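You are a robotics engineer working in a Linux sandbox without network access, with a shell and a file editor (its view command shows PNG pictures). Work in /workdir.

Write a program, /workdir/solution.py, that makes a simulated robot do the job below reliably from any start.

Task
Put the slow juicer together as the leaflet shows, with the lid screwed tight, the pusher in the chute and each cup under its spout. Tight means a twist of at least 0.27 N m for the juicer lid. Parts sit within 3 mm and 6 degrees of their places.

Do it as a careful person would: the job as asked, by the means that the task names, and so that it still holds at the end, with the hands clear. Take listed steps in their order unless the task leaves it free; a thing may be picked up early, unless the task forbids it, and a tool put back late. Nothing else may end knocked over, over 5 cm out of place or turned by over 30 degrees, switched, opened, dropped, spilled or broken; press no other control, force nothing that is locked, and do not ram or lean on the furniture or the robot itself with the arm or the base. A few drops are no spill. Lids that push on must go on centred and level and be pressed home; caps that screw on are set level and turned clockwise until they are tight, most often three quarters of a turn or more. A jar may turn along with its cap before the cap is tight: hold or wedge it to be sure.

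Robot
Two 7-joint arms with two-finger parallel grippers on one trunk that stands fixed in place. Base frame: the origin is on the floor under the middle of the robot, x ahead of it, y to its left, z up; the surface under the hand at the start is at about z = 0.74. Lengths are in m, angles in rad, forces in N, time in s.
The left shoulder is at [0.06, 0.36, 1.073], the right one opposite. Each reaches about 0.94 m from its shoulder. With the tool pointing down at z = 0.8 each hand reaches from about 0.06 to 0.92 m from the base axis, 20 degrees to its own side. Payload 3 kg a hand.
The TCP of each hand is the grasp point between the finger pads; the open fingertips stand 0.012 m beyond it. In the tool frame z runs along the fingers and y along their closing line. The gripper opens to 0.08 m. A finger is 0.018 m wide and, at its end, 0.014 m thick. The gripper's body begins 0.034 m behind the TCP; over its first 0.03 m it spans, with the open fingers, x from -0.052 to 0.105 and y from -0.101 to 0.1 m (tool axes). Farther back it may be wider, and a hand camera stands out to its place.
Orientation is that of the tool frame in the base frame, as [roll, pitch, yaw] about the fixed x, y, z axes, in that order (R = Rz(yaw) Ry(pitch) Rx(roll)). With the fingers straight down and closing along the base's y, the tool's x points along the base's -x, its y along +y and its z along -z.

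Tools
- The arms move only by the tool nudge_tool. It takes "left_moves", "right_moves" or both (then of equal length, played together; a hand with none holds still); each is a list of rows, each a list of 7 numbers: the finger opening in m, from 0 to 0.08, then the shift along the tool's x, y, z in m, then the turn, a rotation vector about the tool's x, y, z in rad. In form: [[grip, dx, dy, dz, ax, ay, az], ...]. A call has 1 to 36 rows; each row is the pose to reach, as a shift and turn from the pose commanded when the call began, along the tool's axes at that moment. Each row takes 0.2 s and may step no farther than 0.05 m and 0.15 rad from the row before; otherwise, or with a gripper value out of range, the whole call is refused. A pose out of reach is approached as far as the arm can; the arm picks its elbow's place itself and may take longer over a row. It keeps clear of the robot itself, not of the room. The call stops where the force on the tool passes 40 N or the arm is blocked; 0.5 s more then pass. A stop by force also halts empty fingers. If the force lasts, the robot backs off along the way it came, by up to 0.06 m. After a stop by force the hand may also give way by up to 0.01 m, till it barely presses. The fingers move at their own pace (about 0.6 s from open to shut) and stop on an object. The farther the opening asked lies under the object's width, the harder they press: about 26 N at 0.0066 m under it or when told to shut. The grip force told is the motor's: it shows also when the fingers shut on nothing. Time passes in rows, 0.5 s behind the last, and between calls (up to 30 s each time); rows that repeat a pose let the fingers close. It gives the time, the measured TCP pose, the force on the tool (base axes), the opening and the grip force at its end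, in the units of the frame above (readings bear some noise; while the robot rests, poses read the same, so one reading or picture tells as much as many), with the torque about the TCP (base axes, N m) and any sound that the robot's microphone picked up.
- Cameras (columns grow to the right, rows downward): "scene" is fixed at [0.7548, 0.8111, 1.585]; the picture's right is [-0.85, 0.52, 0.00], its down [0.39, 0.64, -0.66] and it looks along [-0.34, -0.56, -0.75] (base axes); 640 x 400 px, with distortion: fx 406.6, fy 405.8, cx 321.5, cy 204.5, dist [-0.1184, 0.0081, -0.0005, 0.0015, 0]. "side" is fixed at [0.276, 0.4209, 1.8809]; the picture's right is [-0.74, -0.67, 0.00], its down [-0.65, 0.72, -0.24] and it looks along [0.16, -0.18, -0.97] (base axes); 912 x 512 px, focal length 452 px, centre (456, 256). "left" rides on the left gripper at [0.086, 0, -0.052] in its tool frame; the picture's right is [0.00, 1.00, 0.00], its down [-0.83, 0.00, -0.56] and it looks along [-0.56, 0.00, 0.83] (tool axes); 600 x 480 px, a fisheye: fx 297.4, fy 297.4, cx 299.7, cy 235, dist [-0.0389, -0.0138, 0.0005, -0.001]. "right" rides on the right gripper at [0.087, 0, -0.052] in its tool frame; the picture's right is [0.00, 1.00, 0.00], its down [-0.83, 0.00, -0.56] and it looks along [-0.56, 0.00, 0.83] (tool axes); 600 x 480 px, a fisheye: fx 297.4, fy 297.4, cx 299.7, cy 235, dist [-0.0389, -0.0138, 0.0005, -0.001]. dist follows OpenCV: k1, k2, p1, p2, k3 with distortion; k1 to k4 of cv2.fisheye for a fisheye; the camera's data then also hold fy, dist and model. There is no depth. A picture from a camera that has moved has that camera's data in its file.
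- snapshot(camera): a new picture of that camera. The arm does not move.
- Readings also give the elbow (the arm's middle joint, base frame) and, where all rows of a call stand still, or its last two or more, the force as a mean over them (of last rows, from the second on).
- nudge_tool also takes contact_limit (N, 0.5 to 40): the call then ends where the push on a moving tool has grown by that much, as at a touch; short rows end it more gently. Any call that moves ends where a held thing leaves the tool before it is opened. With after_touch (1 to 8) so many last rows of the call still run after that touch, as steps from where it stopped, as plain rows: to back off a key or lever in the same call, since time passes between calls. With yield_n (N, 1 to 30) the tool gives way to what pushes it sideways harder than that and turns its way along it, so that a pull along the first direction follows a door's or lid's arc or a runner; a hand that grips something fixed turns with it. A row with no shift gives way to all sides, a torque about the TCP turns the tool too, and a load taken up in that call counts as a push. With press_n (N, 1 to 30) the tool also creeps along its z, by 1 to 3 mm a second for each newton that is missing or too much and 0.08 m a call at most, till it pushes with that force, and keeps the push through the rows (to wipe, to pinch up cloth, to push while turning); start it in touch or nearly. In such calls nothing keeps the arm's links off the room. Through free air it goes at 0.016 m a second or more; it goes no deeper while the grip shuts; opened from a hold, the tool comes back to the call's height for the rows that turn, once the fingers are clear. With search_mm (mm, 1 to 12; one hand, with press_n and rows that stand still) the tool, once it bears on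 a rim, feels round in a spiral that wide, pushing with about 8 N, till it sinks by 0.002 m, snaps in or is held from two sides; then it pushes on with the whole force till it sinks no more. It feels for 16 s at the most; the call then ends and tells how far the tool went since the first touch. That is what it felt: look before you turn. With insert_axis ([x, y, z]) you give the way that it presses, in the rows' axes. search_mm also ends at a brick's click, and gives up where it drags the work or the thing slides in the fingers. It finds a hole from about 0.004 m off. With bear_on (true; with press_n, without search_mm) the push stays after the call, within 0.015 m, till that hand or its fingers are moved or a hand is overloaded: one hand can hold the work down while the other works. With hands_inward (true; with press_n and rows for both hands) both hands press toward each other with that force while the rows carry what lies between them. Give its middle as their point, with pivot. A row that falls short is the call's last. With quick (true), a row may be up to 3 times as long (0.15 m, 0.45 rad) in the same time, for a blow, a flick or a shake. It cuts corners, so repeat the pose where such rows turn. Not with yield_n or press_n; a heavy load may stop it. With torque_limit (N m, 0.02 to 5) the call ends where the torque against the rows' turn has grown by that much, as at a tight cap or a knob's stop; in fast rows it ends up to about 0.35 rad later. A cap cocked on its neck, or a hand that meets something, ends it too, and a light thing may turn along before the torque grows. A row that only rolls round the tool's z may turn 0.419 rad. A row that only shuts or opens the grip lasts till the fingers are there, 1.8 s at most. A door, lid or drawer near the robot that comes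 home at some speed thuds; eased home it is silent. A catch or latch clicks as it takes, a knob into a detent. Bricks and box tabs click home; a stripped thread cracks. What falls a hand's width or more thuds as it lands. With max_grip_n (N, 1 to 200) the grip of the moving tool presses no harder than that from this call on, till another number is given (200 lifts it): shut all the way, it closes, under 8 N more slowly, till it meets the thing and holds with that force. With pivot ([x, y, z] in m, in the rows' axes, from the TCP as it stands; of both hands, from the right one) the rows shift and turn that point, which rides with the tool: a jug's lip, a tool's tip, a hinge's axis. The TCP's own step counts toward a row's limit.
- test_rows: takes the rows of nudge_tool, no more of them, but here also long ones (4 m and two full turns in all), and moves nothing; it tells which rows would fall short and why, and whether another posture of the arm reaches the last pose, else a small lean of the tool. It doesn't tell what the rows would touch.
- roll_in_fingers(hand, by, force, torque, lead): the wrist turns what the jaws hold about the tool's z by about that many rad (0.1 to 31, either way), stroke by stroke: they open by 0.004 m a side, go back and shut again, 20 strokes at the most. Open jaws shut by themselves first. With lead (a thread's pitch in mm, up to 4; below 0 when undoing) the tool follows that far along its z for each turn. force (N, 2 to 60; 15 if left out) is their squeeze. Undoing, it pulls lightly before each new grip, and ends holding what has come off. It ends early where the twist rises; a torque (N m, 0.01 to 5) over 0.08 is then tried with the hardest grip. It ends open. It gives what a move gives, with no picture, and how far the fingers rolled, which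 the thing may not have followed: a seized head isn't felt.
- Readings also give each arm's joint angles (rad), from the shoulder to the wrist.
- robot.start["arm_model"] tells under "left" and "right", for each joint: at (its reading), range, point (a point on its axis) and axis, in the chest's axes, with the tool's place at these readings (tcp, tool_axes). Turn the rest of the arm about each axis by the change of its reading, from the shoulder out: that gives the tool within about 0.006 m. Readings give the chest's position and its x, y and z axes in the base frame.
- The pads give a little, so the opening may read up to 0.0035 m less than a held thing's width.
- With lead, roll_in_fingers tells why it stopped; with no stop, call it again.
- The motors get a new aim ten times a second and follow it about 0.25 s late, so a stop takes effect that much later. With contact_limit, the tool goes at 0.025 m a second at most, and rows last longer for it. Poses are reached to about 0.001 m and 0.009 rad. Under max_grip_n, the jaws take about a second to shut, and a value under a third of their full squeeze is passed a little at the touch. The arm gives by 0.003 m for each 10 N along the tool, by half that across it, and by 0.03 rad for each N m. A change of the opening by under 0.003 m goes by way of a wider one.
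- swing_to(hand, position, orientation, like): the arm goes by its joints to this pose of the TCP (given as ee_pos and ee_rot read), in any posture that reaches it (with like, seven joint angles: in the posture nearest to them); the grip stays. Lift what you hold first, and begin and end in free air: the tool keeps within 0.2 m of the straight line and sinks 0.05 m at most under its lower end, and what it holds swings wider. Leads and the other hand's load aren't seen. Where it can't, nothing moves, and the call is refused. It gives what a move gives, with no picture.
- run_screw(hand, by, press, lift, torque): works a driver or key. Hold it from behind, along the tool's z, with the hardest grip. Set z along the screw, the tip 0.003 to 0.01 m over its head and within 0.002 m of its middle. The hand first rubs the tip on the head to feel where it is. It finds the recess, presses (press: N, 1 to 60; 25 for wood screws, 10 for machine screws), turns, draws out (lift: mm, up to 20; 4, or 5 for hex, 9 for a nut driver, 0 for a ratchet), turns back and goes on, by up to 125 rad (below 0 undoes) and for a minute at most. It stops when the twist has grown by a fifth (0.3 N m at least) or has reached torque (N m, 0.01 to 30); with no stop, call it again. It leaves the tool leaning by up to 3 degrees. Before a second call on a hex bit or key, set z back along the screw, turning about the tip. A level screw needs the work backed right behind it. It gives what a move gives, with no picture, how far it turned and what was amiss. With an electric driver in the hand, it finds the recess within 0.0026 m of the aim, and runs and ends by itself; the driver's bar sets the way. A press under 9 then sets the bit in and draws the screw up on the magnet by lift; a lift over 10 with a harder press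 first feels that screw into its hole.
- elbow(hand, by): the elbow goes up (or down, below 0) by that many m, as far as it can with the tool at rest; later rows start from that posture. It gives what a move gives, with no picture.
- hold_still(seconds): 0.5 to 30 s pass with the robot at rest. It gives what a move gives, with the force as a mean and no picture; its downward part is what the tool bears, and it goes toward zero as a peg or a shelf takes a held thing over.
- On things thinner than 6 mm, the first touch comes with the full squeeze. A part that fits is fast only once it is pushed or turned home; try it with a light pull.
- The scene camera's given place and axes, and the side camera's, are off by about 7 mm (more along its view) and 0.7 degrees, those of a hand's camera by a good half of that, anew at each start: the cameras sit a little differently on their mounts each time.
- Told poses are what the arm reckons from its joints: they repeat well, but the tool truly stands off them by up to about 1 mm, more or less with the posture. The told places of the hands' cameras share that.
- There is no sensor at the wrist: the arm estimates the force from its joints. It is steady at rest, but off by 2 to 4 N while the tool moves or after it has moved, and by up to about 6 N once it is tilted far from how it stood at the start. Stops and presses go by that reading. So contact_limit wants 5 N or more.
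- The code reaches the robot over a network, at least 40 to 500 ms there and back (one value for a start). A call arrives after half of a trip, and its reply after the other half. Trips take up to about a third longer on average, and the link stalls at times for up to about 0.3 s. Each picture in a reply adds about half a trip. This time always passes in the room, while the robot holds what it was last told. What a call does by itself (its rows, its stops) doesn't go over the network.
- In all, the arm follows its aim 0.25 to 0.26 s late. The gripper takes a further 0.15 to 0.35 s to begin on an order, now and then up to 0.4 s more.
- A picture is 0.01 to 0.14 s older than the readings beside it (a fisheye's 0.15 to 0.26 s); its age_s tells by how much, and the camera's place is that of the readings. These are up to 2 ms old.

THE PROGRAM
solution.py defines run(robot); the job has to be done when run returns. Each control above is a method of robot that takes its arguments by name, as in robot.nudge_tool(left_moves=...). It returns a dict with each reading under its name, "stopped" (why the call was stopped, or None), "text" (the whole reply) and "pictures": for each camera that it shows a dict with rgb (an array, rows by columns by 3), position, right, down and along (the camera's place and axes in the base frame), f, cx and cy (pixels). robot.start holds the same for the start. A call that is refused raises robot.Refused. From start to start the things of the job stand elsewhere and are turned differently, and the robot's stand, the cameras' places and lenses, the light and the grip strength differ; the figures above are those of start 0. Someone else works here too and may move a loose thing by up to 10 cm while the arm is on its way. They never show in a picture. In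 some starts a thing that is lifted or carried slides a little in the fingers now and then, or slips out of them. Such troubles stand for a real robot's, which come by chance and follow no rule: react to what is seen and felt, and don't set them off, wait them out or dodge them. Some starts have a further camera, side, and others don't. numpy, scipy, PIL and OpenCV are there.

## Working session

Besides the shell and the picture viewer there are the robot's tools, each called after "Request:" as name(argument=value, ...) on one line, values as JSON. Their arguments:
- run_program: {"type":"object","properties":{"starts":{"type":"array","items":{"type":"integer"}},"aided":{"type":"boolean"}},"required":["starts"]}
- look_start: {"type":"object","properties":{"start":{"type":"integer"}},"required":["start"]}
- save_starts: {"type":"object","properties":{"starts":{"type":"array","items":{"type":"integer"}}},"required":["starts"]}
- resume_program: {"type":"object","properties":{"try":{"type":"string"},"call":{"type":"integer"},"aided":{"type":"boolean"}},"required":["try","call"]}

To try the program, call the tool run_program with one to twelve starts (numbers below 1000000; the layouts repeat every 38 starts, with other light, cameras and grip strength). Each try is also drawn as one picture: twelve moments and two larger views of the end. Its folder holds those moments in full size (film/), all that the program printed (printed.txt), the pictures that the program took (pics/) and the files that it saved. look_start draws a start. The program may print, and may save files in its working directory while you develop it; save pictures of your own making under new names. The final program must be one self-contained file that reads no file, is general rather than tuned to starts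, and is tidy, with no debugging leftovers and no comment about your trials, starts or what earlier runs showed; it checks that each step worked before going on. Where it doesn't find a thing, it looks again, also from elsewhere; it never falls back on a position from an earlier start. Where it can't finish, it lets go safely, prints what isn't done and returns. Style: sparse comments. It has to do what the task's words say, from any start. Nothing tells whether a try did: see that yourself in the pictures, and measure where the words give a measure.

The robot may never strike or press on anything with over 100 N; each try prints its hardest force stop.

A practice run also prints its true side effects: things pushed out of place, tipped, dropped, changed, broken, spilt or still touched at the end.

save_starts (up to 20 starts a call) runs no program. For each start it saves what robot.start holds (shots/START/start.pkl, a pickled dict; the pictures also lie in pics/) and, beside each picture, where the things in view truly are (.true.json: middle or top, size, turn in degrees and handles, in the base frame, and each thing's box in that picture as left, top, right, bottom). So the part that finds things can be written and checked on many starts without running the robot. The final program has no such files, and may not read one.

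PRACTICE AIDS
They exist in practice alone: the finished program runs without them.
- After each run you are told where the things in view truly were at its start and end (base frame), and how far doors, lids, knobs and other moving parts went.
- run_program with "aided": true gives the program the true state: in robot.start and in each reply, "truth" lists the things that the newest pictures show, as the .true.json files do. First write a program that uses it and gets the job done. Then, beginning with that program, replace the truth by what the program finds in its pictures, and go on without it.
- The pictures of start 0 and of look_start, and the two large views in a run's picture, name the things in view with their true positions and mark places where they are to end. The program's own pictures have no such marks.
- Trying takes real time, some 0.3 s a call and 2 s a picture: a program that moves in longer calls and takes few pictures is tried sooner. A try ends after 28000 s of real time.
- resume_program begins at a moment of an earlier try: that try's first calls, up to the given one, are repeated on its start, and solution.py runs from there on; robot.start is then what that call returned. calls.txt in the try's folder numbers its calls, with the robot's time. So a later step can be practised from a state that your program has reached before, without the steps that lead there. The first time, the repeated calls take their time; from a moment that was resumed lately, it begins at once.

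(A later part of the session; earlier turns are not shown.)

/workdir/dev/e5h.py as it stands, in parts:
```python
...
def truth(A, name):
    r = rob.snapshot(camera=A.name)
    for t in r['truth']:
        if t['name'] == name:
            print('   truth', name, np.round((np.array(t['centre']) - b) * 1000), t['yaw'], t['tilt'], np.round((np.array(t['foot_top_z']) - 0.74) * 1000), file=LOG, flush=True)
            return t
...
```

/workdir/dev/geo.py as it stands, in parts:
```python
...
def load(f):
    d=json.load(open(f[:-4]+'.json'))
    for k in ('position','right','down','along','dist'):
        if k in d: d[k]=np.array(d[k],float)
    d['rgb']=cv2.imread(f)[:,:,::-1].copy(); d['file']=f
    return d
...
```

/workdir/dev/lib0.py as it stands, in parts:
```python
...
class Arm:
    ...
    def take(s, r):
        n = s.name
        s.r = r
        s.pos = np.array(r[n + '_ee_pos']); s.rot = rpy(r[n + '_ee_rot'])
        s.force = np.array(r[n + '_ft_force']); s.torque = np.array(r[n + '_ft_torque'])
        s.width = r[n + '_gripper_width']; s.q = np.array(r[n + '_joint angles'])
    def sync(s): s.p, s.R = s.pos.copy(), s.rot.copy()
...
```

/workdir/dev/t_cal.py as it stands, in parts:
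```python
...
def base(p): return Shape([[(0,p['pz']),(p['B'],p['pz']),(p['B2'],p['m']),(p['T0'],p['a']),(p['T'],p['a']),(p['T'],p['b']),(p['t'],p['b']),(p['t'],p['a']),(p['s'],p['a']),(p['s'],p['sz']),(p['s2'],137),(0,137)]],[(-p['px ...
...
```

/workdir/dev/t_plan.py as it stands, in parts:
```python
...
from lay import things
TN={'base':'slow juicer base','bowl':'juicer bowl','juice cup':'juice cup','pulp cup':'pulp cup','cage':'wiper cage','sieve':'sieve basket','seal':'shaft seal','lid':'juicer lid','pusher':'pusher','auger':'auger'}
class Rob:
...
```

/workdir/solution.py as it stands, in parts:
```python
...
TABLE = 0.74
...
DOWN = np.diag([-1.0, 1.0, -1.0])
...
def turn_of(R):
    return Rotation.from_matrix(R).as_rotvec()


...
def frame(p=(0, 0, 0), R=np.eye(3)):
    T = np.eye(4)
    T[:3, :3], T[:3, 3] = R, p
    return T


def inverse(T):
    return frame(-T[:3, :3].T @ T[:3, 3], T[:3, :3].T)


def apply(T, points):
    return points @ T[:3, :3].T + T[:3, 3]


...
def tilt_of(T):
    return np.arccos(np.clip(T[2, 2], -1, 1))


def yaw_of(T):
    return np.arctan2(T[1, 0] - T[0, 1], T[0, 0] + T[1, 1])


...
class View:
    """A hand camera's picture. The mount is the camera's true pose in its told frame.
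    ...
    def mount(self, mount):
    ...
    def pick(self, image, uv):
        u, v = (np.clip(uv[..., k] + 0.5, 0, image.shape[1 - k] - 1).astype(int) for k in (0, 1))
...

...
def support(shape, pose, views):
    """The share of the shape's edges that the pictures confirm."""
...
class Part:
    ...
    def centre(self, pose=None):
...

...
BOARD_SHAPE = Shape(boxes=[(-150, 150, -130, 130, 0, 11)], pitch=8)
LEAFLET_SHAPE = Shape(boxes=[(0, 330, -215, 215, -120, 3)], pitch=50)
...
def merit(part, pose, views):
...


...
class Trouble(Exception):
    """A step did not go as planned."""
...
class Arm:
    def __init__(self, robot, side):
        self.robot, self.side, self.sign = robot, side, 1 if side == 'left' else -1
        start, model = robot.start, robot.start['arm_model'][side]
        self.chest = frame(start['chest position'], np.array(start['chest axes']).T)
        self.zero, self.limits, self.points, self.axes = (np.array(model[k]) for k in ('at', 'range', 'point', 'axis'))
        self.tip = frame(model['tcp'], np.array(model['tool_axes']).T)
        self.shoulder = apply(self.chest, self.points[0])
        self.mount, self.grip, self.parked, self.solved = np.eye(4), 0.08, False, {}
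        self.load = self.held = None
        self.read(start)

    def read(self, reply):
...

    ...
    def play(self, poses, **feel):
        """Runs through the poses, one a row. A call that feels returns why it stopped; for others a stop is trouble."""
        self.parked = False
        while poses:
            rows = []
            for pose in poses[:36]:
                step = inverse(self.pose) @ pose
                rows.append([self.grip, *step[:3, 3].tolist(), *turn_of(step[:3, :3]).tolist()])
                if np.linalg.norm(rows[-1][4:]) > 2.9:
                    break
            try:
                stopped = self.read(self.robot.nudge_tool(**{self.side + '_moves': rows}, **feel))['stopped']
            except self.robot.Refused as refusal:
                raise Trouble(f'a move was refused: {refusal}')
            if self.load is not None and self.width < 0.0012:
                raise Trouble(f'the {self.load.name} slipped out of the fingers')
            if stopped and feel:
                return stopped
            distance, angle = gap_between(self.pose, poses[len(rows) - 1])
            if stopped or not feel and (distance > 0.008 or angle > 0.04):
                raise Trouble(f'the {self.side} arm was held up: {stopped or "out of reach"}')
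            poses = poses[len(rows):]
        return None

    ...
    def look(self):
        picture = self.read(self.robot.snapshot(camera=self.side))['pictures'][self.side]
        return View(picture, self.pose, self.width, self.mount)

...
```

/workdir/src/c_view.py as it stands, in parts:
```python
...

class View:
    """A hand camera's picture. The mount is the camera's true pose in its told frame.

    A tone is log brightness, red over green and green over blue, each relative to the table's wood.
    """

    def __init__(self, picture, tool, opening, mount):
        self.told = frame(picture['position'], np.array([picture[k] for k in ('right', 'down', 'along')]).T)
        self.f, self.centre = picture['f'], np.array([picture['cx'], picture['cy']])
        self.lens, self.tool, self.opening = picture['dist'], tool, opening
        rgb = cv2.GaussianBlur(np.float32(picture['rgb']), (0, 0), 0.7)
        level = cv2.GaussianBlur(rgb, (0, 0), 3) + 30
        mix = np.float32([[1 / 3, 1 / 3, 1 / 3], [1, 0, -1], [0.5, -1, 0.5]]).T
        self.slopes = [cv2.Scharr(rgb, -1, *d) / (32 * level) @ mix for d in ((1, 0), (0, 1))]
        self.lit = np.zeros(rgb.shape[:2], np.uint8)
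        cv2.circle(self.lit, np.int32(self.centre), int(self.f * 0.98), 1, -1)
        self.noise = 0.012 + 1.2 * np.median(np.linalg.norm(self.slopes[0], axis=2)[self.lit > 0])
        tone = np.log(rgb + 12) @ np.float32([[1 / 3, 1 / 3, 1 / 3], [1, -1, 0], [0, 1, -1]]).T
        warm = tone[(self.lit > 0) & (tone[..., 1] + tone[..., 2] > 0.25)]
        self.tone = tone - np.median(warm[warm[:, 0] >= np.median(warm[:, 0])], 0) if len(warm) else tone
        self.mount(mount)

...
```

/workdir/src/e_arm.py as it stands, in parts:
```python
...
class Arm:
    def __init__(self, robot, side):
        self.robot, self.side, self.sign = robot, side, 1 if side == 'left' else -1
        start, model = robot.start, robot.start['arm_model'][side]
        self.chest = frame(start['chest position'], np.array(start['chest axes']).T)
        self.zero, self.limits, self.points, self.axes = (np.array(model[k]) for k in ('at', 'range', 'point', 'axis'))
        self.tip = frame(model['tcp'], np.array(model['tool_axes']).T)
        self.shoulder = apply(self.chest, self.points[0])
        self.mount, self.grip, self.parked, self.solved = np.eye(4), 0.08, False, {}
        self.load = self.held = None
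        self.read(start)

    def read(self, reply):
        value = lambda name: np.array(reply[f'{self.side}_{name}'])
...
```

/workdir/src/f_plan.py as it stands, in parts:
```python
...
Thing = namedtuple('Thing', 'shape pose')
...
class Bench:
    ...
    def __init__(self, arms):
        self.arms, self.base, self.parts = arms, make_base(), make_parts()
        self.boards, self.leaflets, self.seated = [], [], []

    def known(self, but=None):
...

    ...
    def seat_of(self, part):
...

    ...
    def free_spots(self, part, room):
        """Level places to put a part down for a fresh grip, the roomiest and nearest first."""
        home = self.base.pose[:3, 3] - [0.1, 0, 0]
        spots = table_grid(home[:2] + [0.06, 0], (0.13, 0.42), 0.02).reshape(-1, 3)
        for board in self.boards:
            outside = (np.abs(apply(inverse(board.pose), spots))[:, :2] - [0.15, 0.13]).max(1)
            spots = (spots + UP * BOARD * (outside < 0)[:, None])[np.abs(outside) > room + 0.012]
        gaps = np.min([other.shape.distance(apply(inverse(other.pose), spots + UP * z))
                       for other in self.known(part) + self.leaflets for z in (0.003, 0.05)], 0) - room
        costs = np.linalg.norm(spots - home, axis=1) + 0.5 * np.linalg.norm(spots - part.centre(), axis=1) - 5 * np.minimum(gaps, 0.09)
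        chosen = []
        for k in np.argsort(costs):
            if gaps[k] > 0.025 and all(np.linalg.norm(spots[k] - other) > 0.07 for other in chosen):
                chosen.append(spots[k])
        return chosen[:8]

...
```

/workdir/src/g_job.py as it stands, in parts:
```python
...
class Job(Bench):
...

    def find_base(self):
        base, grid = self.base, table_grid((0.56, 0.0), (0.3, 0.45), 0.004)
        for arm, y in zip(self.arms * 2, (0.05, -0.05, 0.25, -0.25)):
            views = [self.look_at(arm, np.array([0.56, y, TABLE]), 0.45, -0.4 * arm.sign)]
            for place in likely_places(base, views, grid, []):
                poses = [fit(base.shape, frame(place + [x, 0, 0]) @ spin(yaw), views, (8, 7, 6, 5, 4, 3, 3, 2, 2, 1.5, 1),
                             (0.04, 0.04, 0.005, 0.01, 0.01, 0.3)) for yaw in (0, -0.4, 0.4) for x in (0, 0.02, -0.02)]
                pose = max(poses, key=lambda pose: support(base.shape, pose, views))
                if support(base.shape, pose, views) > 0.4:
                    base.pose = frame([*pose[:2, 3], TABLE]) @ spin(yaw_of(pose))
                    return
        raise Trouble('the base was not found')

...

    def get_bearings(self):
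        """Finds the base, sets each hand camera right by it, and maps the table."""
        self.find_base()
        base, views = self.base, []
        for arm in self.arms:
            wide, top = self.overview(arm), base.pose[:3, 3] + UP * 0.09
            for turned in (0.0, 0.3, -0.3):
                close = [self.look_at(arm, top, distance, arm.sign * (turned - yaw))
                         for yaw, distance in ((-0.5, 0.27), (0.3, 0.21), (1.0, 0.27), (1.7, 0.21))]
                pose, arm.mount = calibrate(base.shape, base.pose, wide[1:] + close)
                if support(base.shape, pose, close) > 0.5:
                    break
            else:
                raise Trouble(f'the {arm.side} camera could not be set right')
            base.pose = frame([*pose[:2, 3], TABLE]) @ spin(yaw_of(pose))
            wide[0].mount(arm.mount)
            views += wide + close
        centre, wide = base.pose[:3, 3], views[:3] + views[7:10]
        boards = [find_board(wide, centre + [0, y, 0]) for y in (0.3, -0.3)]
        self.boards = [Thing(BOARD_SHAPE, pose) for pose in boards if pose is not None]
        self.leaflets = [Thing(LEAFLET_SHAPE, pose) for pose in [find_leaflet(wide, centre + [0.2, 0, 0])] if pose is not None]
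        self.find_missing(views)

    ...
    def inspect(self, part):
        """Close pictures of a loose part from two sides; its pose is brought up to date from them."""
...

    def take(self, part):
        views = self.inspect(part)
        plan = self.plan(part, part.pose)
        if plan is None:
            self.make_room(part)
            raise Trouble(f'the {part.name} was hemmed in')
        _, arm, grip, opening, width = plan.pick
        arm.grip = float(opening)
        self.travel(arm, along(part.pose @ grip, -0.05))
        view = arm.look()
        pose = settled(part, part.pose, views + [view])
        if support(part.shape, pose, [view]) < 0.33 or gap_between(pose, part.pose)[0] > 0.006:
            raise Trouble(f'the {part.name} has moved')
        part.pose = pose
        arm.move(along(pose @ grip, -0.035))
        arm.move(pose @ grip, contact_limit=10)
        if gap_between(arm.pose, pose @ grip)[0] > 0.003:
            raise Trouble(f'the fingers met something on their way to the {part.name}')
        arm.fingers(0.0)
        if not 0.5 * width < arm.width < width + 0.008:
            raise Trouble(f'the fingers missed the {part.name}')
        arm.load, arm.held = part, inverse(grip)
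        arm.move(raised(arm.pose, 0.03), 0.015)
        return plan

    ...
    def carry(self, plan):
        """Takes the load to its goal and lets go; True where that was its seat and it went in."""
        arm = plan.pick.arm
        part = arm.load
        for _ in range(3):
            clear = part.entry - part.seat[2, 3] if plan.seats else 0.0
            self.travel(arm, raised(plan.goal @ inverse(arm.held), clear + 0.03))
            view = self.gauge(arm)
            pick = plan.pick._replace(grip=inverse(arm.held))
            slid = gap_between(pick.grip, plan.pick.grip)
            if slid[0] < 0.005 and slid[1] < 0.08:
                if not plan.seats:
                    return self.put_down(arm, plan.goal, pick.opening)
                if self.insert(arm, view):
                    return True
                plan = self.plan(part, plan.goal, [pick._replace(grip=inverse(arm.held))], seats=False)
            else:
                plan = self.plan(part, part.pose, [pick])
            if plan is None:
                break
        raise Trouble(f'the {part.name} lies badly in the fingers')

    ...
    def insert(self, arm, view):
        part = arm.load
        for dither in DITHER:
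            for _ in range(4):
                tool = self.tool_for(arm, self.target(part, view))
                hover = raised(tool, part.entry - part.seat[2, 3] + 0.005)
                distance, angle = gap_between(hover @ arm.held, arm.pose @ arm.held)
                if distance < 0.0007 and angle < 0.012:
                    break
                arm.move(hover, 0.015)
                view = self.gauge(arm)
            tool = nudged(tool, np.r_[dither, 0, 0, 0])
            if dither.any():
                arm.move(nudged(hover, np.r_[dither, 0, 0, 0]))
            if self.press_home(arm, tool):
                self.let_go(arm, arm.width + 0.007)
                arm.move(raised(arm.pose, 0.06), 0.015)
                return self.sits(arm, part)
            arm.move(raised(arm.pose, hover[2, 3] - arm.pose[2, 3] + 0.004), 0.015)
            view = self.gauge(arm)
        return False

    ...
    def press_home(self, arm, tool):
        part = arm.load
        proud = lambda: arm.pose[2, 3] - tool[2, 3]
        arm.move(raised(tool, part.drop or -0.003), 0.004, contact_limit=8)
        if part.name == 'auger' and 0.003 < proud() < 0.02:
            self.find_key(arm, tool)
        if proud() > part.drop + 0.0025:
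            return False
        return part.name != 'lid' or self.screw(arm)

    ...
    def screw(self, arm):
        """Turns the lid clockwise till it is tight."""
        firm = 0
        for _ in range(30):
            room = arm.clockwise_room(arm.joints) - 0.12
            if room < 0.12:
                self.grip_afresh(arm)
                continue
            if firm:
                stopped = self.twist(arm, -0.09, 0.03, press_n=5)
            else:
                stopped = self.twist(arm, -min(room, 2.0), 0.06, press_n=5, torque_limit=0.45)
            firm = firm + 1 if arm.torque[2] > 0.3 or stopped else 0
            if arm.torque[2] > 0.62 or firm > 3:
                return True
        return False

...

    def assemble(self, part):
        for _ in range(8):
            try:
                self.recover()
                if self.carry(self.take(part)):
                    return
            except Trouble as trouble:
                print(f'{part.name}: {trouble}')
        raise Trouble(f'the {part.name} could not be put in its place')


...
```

```bash
cd /workdir && python3 - <<'E'
p='src/g_job.py'; s=open(p).read()
s=s.replace('''    def take(self, part):
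        views = self.inspect(part)
        plan = self.plan(part, part.pose)
        if plan is None:
            self.make_room(part)
            raise Trouble(f'the {part.name} was hemmed in')
''','''    def make_room(self, part):
        """Sets aside a loose neighbour that stands in the way of every grip on the part."""
        loose = [other for other in self.known(part)[1:] if other not in self.seated]
        for other in sorted(loose, key=lambda other: np.linalg.norm(other.centre() - part.centre()))[:4]:
            pose, other.pose = other.pose, None
            helps = self.plan(part, part.pose) is not None
            other.pose = pose
            if helps:
                self.keep_free = [part.centre()]
                return self.carry(self.take(other, seats=False))

    def take(self, part, seats=True):
        views = self.inspect(part)
        plan = self.plan(part, part.pose, seats=seats)
        if plan is None:
            if seats:
                self.make_room(part)
            raise Trouble(f'the {part.name} was hemmed in')
''')
open(p,'w').write(s)
p='src/f_plan.py'; s=open(p).read()
s=s.replace("self.boards, self.leaflets, self.seated = [], [], []","self.boards, self.leaflets, self.seated, self.keep_free = [], [], [], []")
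s=s.replace('''        costs = np.linalg.norm(spots - home''','''        for place in self.keep_free:
            gaps = np.minimum(gaps, np.linalg.norm(spots - place, axis=1) - 0.25)
        costs = np.linalg.norm(spots - home''')
open(p,'w').write(s)
E
cat > dev/debug.py <<'E'


# ================= debugging harness (development only)
import pickle, time, base64, traceback, zlib
np.set_printoptions(suppress=True, linewidth=200, precision=3)
TN = {'base': 'slow juicer base', 'bowl': 'juicer bowl', 'cage': 'wiper cage', 'sieve': 'sieve basket', 'seal': 'shaft seal', 'lid': 'juicer lid'}
class D:
    n = RESUME_CALL; clock = 0.0; depth = 0; truth = {}; events = []; job = None; log = None; states = {}; pic = 0; last = None
def say(*a):
    print('%3d %5.0f' % (D.n, D.clock), '  ' * D.depth, *a, file=D.log, flush=True)
def mm(v): return np.round(np.array(v) * 1000, 1)
def ps(T): return 'p%s t%.1f y%.0f' % (mm(T[:3, 3] - [0, 0, TABLE]), np.degrees(tilt_of(T)), np.degrees(yaw_of(T)))
def tl(T): return 'p%s lean%.0f y%.0f' % (np.round(mm(T[:3, 3] - [0, 0, TABLE])), 180 - np.degrees(tilt_of(T)), np.degrees(yaw_of(T @ frame(R=DOWN))))
def err(part, pose=None):
    pose = part.pose if pose is None else pose
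    if pose is None: return 'None'
    t = D.truth.get(TN.get(part.name, part.name)); s = ps(pose)
    if t: s += ' | err%s true t%s y%s' % (np.round(mm(part.centre(pose) - t['centre'])), t['tilt'], t['yaw'])
    return s
class Spy:
    def __init__(s, robot): s._r = robot; s.start = robot.start; s.Refused = robot.Refused
    def __getattr__(s, name):
        f = getattr(s._r, name)
        def call(**k):
            D.n += 1
            try: r = f(**k)
            except s._r.Refused as e:
                say('REFUSED', name, e); raise
            D.clock = r.get('clock', D.clock); D.last = r
            if name == 'snapshot':
                D.pic = D.n
                D.truth = {t['name']: t for t in (r.get('truth') or [])}
            side = k.get('hand') or ('left' if 'left_moves' in k else 'right')
            feel = {a: b for a, b in k.items() if not a.endswith('moves')}
            if name != 'snapshot' and name != 'test_rows' and (r.get('stopped') or feel):
                extra = [l for l in r['text'].split('\n') if 'sound' in l or 'heard' in l]
                say('.', name if name != 'nudge_tool' else '', feel if name == 'nudge_tool' else np.round(np.array(r[side + '_joint angles']) - k.get('like', 0), 2), 'z%.1f' % ((r[side + '_ee_pos'][2] - TABLE) * 1000), 'F', r[side + '_ft_force'], 'T', r[side + '_ft_torque'], 'w', r[side + '_gripper_width'], (r.get('stopped') or '')[:110], *extra)
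            elif name == 'nudge_tool':
                extra = [l for l in r['text'].split('\n') if 'sound' in l or 'heard' in l or 'short' in l]
                if extra: say('.', *extra)
            return r
        return call
def trace(cls, name, after=None, before=None):
    f = getattr(cls, name)
    def g(*a, **k):
        if before: before(*a, **k)
        D.depth += bool(before)
        try: r = f(*a, **k)
        except Trouble as t:
            say('TROUBLE in', name, t); raise
        finally: D.depth -= bool(before)
        if after: after(r, *a, **k)
        return r
    setattr(cls, name, g)
def event(kind, view, part, pose):
    D.events.append(dict(kind=kind, pic=view.pic, side=view.side, tool=view.tool, opening=view.opening, mount=inverse(view.told) @ view.pose, name=part.name, pose=pose))
    pickle.dump(D.events, open('events.pkl', 'wb'))
def state(job):
    return dict(poses={p.name: p.pose for p in job.named.values()}, seated=[p.name for p in job.seated], boards=[b.pose for b in job.boards], leaflets=[b.pose for b in job.leaflets],
                arms=[dict(mount=a.mount, grip=a.grip, parked=a.parked) for a in job.arms])
def on_assemble(job, part):
    say('=====', part.name); D.states[part.name] = (D.n, state(job)); pickle.dump(D.states, open('states.pkl', 'wb'))
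def on_look(view, arm):
    view.pic, view.side = D.pic, arm.side
def on_bearings(r, job):
    for p in job.named.values(): say(p.name, err(p))
    for b in job.boards + job.leaflets: say('sheet', ps(b.pose))
    for a in job.arms: say('mount', mm(a.mount[:3, 3]), mm(turn_of(a.mount[:3, :3])))
def on_inspect(views, job, part):
    say('seen', part.name, err(part), 'merit', [round(float(merit(part, part.pose, [v])), 2) for v in views])
    for v in views: event('inspect', v, part, part.pose)
def on_plan(plan, job, part, pose, *a, **k):
    D.plans -= 1
    if D.plans == 0: say('plan', None if plan is None else ('%.1f' % plan.cost, plan.pick.arm.side, tl(pose @ plan.pick.grip), 'seat' if plan.seats else 'RELAY ' + ps(plan.goal), tl(plan.goal @ plan.pick.grip)))
def pre_plan(*a, **k): D.plans += 1
D.plans = 0
def on_take(plan, job, part, **k):
    D.grip = plan.pick.grip; arm = plan.pick.arm
    say('took', part.name, ps(part.pose), 'w %.1f' % (arm.width * 1000), 'q', np.round(arm.joints, 2))
def on_gauge(view, job, arm):
    part = arm.load; pose = arm.pose @ arm.held; d = arm.held @ D.grip
    v = View.__new__(View); v.__dict__ = dict(view.__dict__); v.mount(arm.mount)
    say('gauge', err(part, pose), 'slid', mm(apply(arm.held, D.grip[:3, 3])), mm(turn_of(d[:3, :3])).round(), 'sup %.2f' % support(part.shape, pose, [v]), 'w %.1f' % (arm.width * 1000))
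    event('gauge', view, part, pose)
def on_target(T, job, part, view):
    say('target', mm(T[:3, 3] - job.seat_of(part)[:3, 3]), 'base', mm(job.base.pose[:2, 3]))
def on_sits(r, job, arm, part):
    say('sits', r, err(part), 'off seat', mm(part.pose[:3, 3] - job.seat_of(part)[:3, 3]), 'sup %.2f' % support(part.shape, part.pose, [D.view]))
    event('sits', D.view, part, part.pose)
def keep_view(view, arm): on_look(view, arm); D.view = view
trace(Arm, 'look', keep_view)
trace(Job, 'assemble', None, on_assemble)
trace(Job, 'get_bearings', on_bearings)
trace(Job, 'find_base', lambda r, job: say('base', err(job.base)))
trace(Job, 'inspect', on_inspect)
trace(Job, 'refresh', lambda r, job, part, views: say('refresh', part.name, r, err(part)))
trace(Job, 'plan', on_plan, pre_plan)
trace(Job, 'take', on_take)
trace(Job, 'gauge', on_gauge)
trace(Job, 'target', on_target)
trace(Job, 'sits', on_sits)
trace(Job, 'press_home', lambda r, job, arm, tool: say('pressed', r, 'proud %.1f' % ((arm.pose[2, 3] - tool[2, 3]) * 1000)))
for _n in ('carry', 'put_down', 'insert', 'recover', 'make_room', 'screw', 'find_key', 'grip_afresh'):
    if hasattr(Job, _n): trace(Job, _n, None, (lambda *a, _n=_n, **k: say(_n)) if _n in ('put_down', 'make_room', 'grip_afresh') else None)
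if RESUME_STATE:
    def restore(job):
        s = pickle.loads(zlib.decompress(base64.b64decode(RESUME_STATE)))
        for n, T in s['poses'].items(): job.named[n].pose = T
        job.seated = [job.named[n] for n in s['seated']]
        job.boards = [Thing(BOARD_SHAPE, T) for T in s['boards']]; job.leaflets = [Thing(LEAFLET_SHAPE, T) for T in s['leaflets']]
        for a, d in zip(job.arms, s['arms']): a.__dict__.update(d)
    Job.get_bearings = restore
    _assemble = Job.assemble
    Job.assemble = lambda job, part: None if part in job.seated else _assemble(job, part)
if STOP_AFTER:
    _assemble2 = Job.assemble
    def stop_after(job, part):
        if job.parts.index(part) <= job.parts.index(job.named[STOP_AFTER]): _assemble2(job, part)
    Job.assemble = stop_after
_run = run
def run(robot):
    D.log = open('log.txt', 'w'); t0 = time.time()
    spy = Spy(robot)
    if 'arm_model' not in spy.start: spy.start = {**pickle.loads(zlib.decompress(base64.b64decode(START))), **spy.start}
    try: _run(spy)
    except Exception:
        say(traceback.format_exc()); raise
    say('END real %.0f cpu %.0f' % (time.time() - t0, time.process_time()))
E
cat > dev/build.py <<'E'
"""build.py [final] | [resume RUN PART] [stop PART]"""
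import sys, glob, pickle, base64, zlib
a=sys.argv[1:]
s=''.join(open(f).read() for f in sorted(glob.glob('/workdir/src/*.py')))
if 'final' not in a:
    n,state,start=0,'',''
    if 'resume' in a:
        run,part=a[a.index('resume')+1:][:2]
        n,st=pickle.load(open(f'/workdir/runs/{run}/states.pkl','rb'))[part]
        state=base64.b64encode(zlib.compress(pickle.dumps(st))).decode()
        s0=pickle.load(open(f'/workdir/shots/{int(run.split("start")[1])%38}/start.pkl','rb'))
        start=base64.b64encode(zlib.compress(pickle.dumps({k:s0[k] for k in ('arm_model','chest position','chest axes')}))).decode()
        print('resume',run,'call',n)
    stop=a[a.index('stop')+1] if 'stop' in a else ''
    s+=f'\nRESUME_CALL, RESUME_STATE, START, STOP_AFTER = {n}, {state!r}, {start!r}, {stop!r}\n'+open('/workdir/dev/debug.py').read()
open('/workdir/solution.py','w').write(s); compile(s,'s','exec'); print(len(s.split('\n')),'lines')
E
python3 dev/build.py && python3 -m pyflakes solution.py 2>/dev/null | head
```

```text
1370 lines
```

Request:
run_program(starts=[12], aided=true)

```text
start 12: the program crashed; ended at 8 s after 5 calls; force stops 0; side effects: none; picture: runs/010_start12/film.png
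truly, at the start (base frame, m): juice cup middle [0.372, -0.403, 0.779], turned 82.0 degrees; pulp cup middle [0.428, -0.001, 0.779], turned 134.0 degrees; juicer bowl middle [0.642, 0.319, 0.777], turned 74.0 degrees; shaft seal middle [0.613, -0.516, 0.745], turned 124.0 degrees; wiper cage middle [0.464, 0.434, 0.782], turned 8.0 degrees; sieve basket middle [0.401, 0.282, 0.789], turned 98.0 degrees; auger middle [0.414, -0.163, 0.793], turned -13.0 degrees; pusher middle [0.58, -0.403, 0.774], turned 72.0 degrees; juicer lid middle [0.569, -0.203, 0.804], turned 150.0 degrees; juicer lid board middle [0.54, -0.242, 0.745], turned -90.0 degrees; juicer basket board middle [0.521, 0.332, 0.745], turned -87.0 degrees; bearing block middle [0.845, 0.327, 1.419], turned -90.0 degrees; slow juicer base middle [0.565, 0.05, 0.808], turned -90.0 degrees; bearing block middle [0.887, 0.327, 1.419], turned -90.0 degrees; bearing block middle [0.929, 0.327, 1.419], turned -90.0 degrees; mash pan middle [0.905, 0.423, 1.433], turned -90.0 degrees
truly, at the end (base frame, m): juice cup middle [0.372, -0.403, 0.779], turned 82.0 degrees; pulp cup middle [0.428, -0.001, 0.779], turned 134.0 degrees; juicer bowl middle [0.642, 0.319, 0.777], turned 74.0 degrees; shaft seal middle [0.613, -0.516, 0.745], turned 124.0 degrees; wiper cage middle [0.464, 0.434, 0.782], turned 8.0 degrees; sieve basket middle [0.401, 0.282, 0.789], turned 98.0 degrees; auger middle [0.414, -0.163, 0.793], turned -13.0 degrees; pusher middle [0.58, -0.403, 0.774], turned 72.0 degrees; juicer lid middle [0.569, -0.203, 0.804], turned 150.0 degrees; slow juicer base middle [0.565, 0.05, 0.808], turned -90.0 degrees; juicer basket board middle [0.521, 0.332, 0.745], turned -87.0 degrees
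Traceback (most recent call last):
  File "solution.py", line 1366, in run
    try: _run(spy)
         ~~~~^^^^^
  File "solution.py", line 1230, in run
    job.get_bearings()
    ~~~~~~~~~~~~~~~~^^
  File "solution.py", line 1289, in g
    try: r = f(*a, **k)
             ~^^^^^^^^^
  File "solution.py", line 951, in get_bearings
    self.find_base()
    ~~~~~~~~~~~~~~^^
  File "solution.py", line 1289, in g
    try: r = f(*a, **k)
             ~^^^^^^^^^
  File "solution.py", line 935, in find_base
    views = [self.look_at(arm, np.array([0.56, y, TABLE]), 0.45, -0.4 * arm.sign)]
             ~~~~~~~~~~~~^^^^^^^^^^^^^^^^^^^^^^^^^^^^^^^^^^^^^^^^^^^^^^^^^^^^^^^^
  File "solution.py", line 924, in look_at
    return arm.look()
           ~~~~~~~~^^
  File "solution.py", line 1289, in g
    try: r = f(*a, **k)
             ~^^^^^^^^^
  File "solution.py", line 699, in look
    picture = self.read(self.robot.snapshot(camera=self.side))['pictures'][self.side]
              ~~~~~~~~~^^^^^^^^^^^^^^^^^^^^^^^^^^^^^^^^^^^^^^^
  File "solution.py", line 581, in read
    self.pose = frame(value('ee_pos'), Rotation.from_euler('xyz', value('ee_rot')).as_matrix())
                      ~~~~~^^^^^^^^^^
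  File "solution.py", line 580, in <lambda>
    value = lambda name: np.array(reply[f'{self.side}_{name}'])
                                  ~~~~~^^^^^^^^^^^^^^^^^^^^^^^
KeyError: 'left_ee_pos'
```

```bash
cd /workdir && cat runs/010_start12/log.txt | head; python3 - <<'E'
p='src/e_arm.py'; s=open(p).read()
s=s.replace('''        self.read(start)
''','''        self.read(start)
        self.camera = inverse(self.pose) @ told_pose(start['pictures'][side])
''')
s=s.replace('''        picture = self.read(self.robot.snapshot(camera=self.side))['pictures'][self.side]
''','''        picture = self.robot.snapshot(camera=self.side)['pictures'][self.side]
        self.pose = told_pose(picture) @ inverse(self.camera)
''')
open(p,'w').write(s)
p='src/c_view.py'; s=open(p).read()
s=s.replace('''class View:''','''def told_pose(picture):
    return frame(picture['position'], np.array([picture[k] for k in ('right', 'down', 'along')]).T)


class View:''')
s=s.replace("self.told = frame(picture['position'], np.array([picture[k] for k in ('right', 'down', 'along')]).T)","self.told = told_pose(picture)")
open(p,'w').write(s)
p='dev/debug.py'; s=open(p).read()
s=s.replace("dict(mount=a.mount,","dict(camera=a.camera, mount=a.mount,")
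s=s.replace("    if 'arm_model' not in spy.start: spy.start = {**pickle.loads(zlib.decompress(base64.b64decode(START))), **spy.start}","    if START:\n        s0 = pickle.loads(zlib.decompress(base64.b64decode(START))); spy.start = {**s0, **spy.start, 'pictures': s0['pictures']}")
s=s.replace("            if name == 'snapshot':\n","            if name == 'snapshot':\n                if D.pic == 0: say(list(r), r['text'])\n")
open(p,'w').write(s)
p='dev/build.py'; s=open(p).read()
s=s.replace("{k:s0[k] for k in ('arm_model','chest position','chest axes')}","{**{k:s0[k] for k in ('arm_model','chest position','chest axes')},'pictures':{c:{k:s0['pictures'][c][k] for k in ('position','right','down','along')} for c in ('left','right')}}")
open(p,'w').write(s)
E
python3 - <<'E'
import pickle
s=pickle.load(open('/workdir/shots/12/start.pkl','rb')); print({k:v for k,v in s['pictures']['left'].items() if k!='rgb'}, s['left_ee_pos'], s['left_ee_rot'])
E
python3 dev/build.py
```

```text
  5     8  Traceback (most recent call last):
  File "solution.py", line 1366, in run
    try: _run(spy)
         ~~~~^^^^^
  File "solution.py", line 1230, in run
    job.get_bearings()
    ~~~~~~~~~~~~~~~~^^
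  File "solution.py", line 1289, in g
    try: r = f(*a, **k)
             ~^^^^^^^^^
{'position': array([0.5244, 0.3354, 1.1562]), 'right': array([-1.9e-03,  1.0e+00, -8.0e-04]), 'down': array([0.8269, 0.0019, 0.5623]), 'along': array([ 5.623e-01,  5.000e-04, -8.269e-01]), 'f': 297.4, 'cx': 299.7, 'cy': 235.0, 'fy': 297.4, 'dist': array([-0.0389, -0.0138,  0.0005, -0.001 ]), 'model': 'fisheye', 'age_s': 0.179} [0.6117, 0.3367, 1.1044] [3.142, 0.0, -3.142]
1378 lines
```

Request:
run_program(starts=[12], aided=true)

```text
start 12: the program ran to its end; ended at 518 s after 348 calls; force stops 0; side effects: none; picture: runs/011_start12/film.png
truly, at the start (base frame, m): juice cup middle [0.372, -0.403, 0.779], turned 82.0 degrees; pulp cup middle [0.428, -0.001, 0.779], turned 134.0 degrees; juicer bowl middle [0.642, 0.319, 0.777], turned 74.0 degrees; shaft seal middle [0.613, -0.516, 0.745], turned 124.0 degrees; wiper cage middle [0.464, 0.434, 0.782], turned 8.0 degrees; sieve basket middle [0.401, 0.282, 0.789], turned 98.0 degrees; auger middle [0.414, -0.163, 0.793], turned -13.0 degrees; pusher middle [0.58, -0.403, 0.774], turned 72.0 degrees; juicer lid middle [0.569, -0.203, 0.804], turned 150.0 degrees; juicer lid board middle [0.54, -0.242, 0.745], turned -90.0 degrees; juicer basket board middle [0.521, 0.332, 0.745], turned -87.0 degrees; bearing block middle [0.845, 0.327, 1.419], turned -90.0 degrees; slow juicer base middle [0.565, 0.05, 0.808], turned -90.0 degrees; bearing block middle [0.887, 0.327, 1.419], turned -90.0 degrees; bearing block middle [0.929, 0.327, 1.419], turned -90.0 degrees; mash pan middle [0.905, 0.423, 1.433], turned -90.0 degrees
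truly, at the end (base frame, m): juice cup middle [0.565, 0.143, 0.787], turned -177.0 degrees; pulp cup middle [0.565, -0.042, 0.787], turned 174.0 degrees; juicer bowl middle [0.565, 0.051, 0.871], turned -91.0 degrees; shaft seal middle [0.565, 0.051, 0.854], turned 123.0 degrees; wiper cage middle [0.565, 0.052, 0.88], turned -2.0 degrees; sieve basket middle [0.564, 0.052, 0.887], turned 83.0 degrees; auger middle [0.565, 0.05, 0.901], turned 32.0 degrees; pusher middle [0.565, 0.05, 0.985], turned 117.0 degrees; juicer lid middle [0.565, 0.051, 0.94], turned 40.0 degrees; cocktail napkin middle [0.505, 0.698, 0.755], its own corners [[0.482, 0.72, 0.744], [0.471, 0.82, 0.741], [0.494, 0.636, 0.773], [0.587, 0.652, 0.74]], 32% lying open
```

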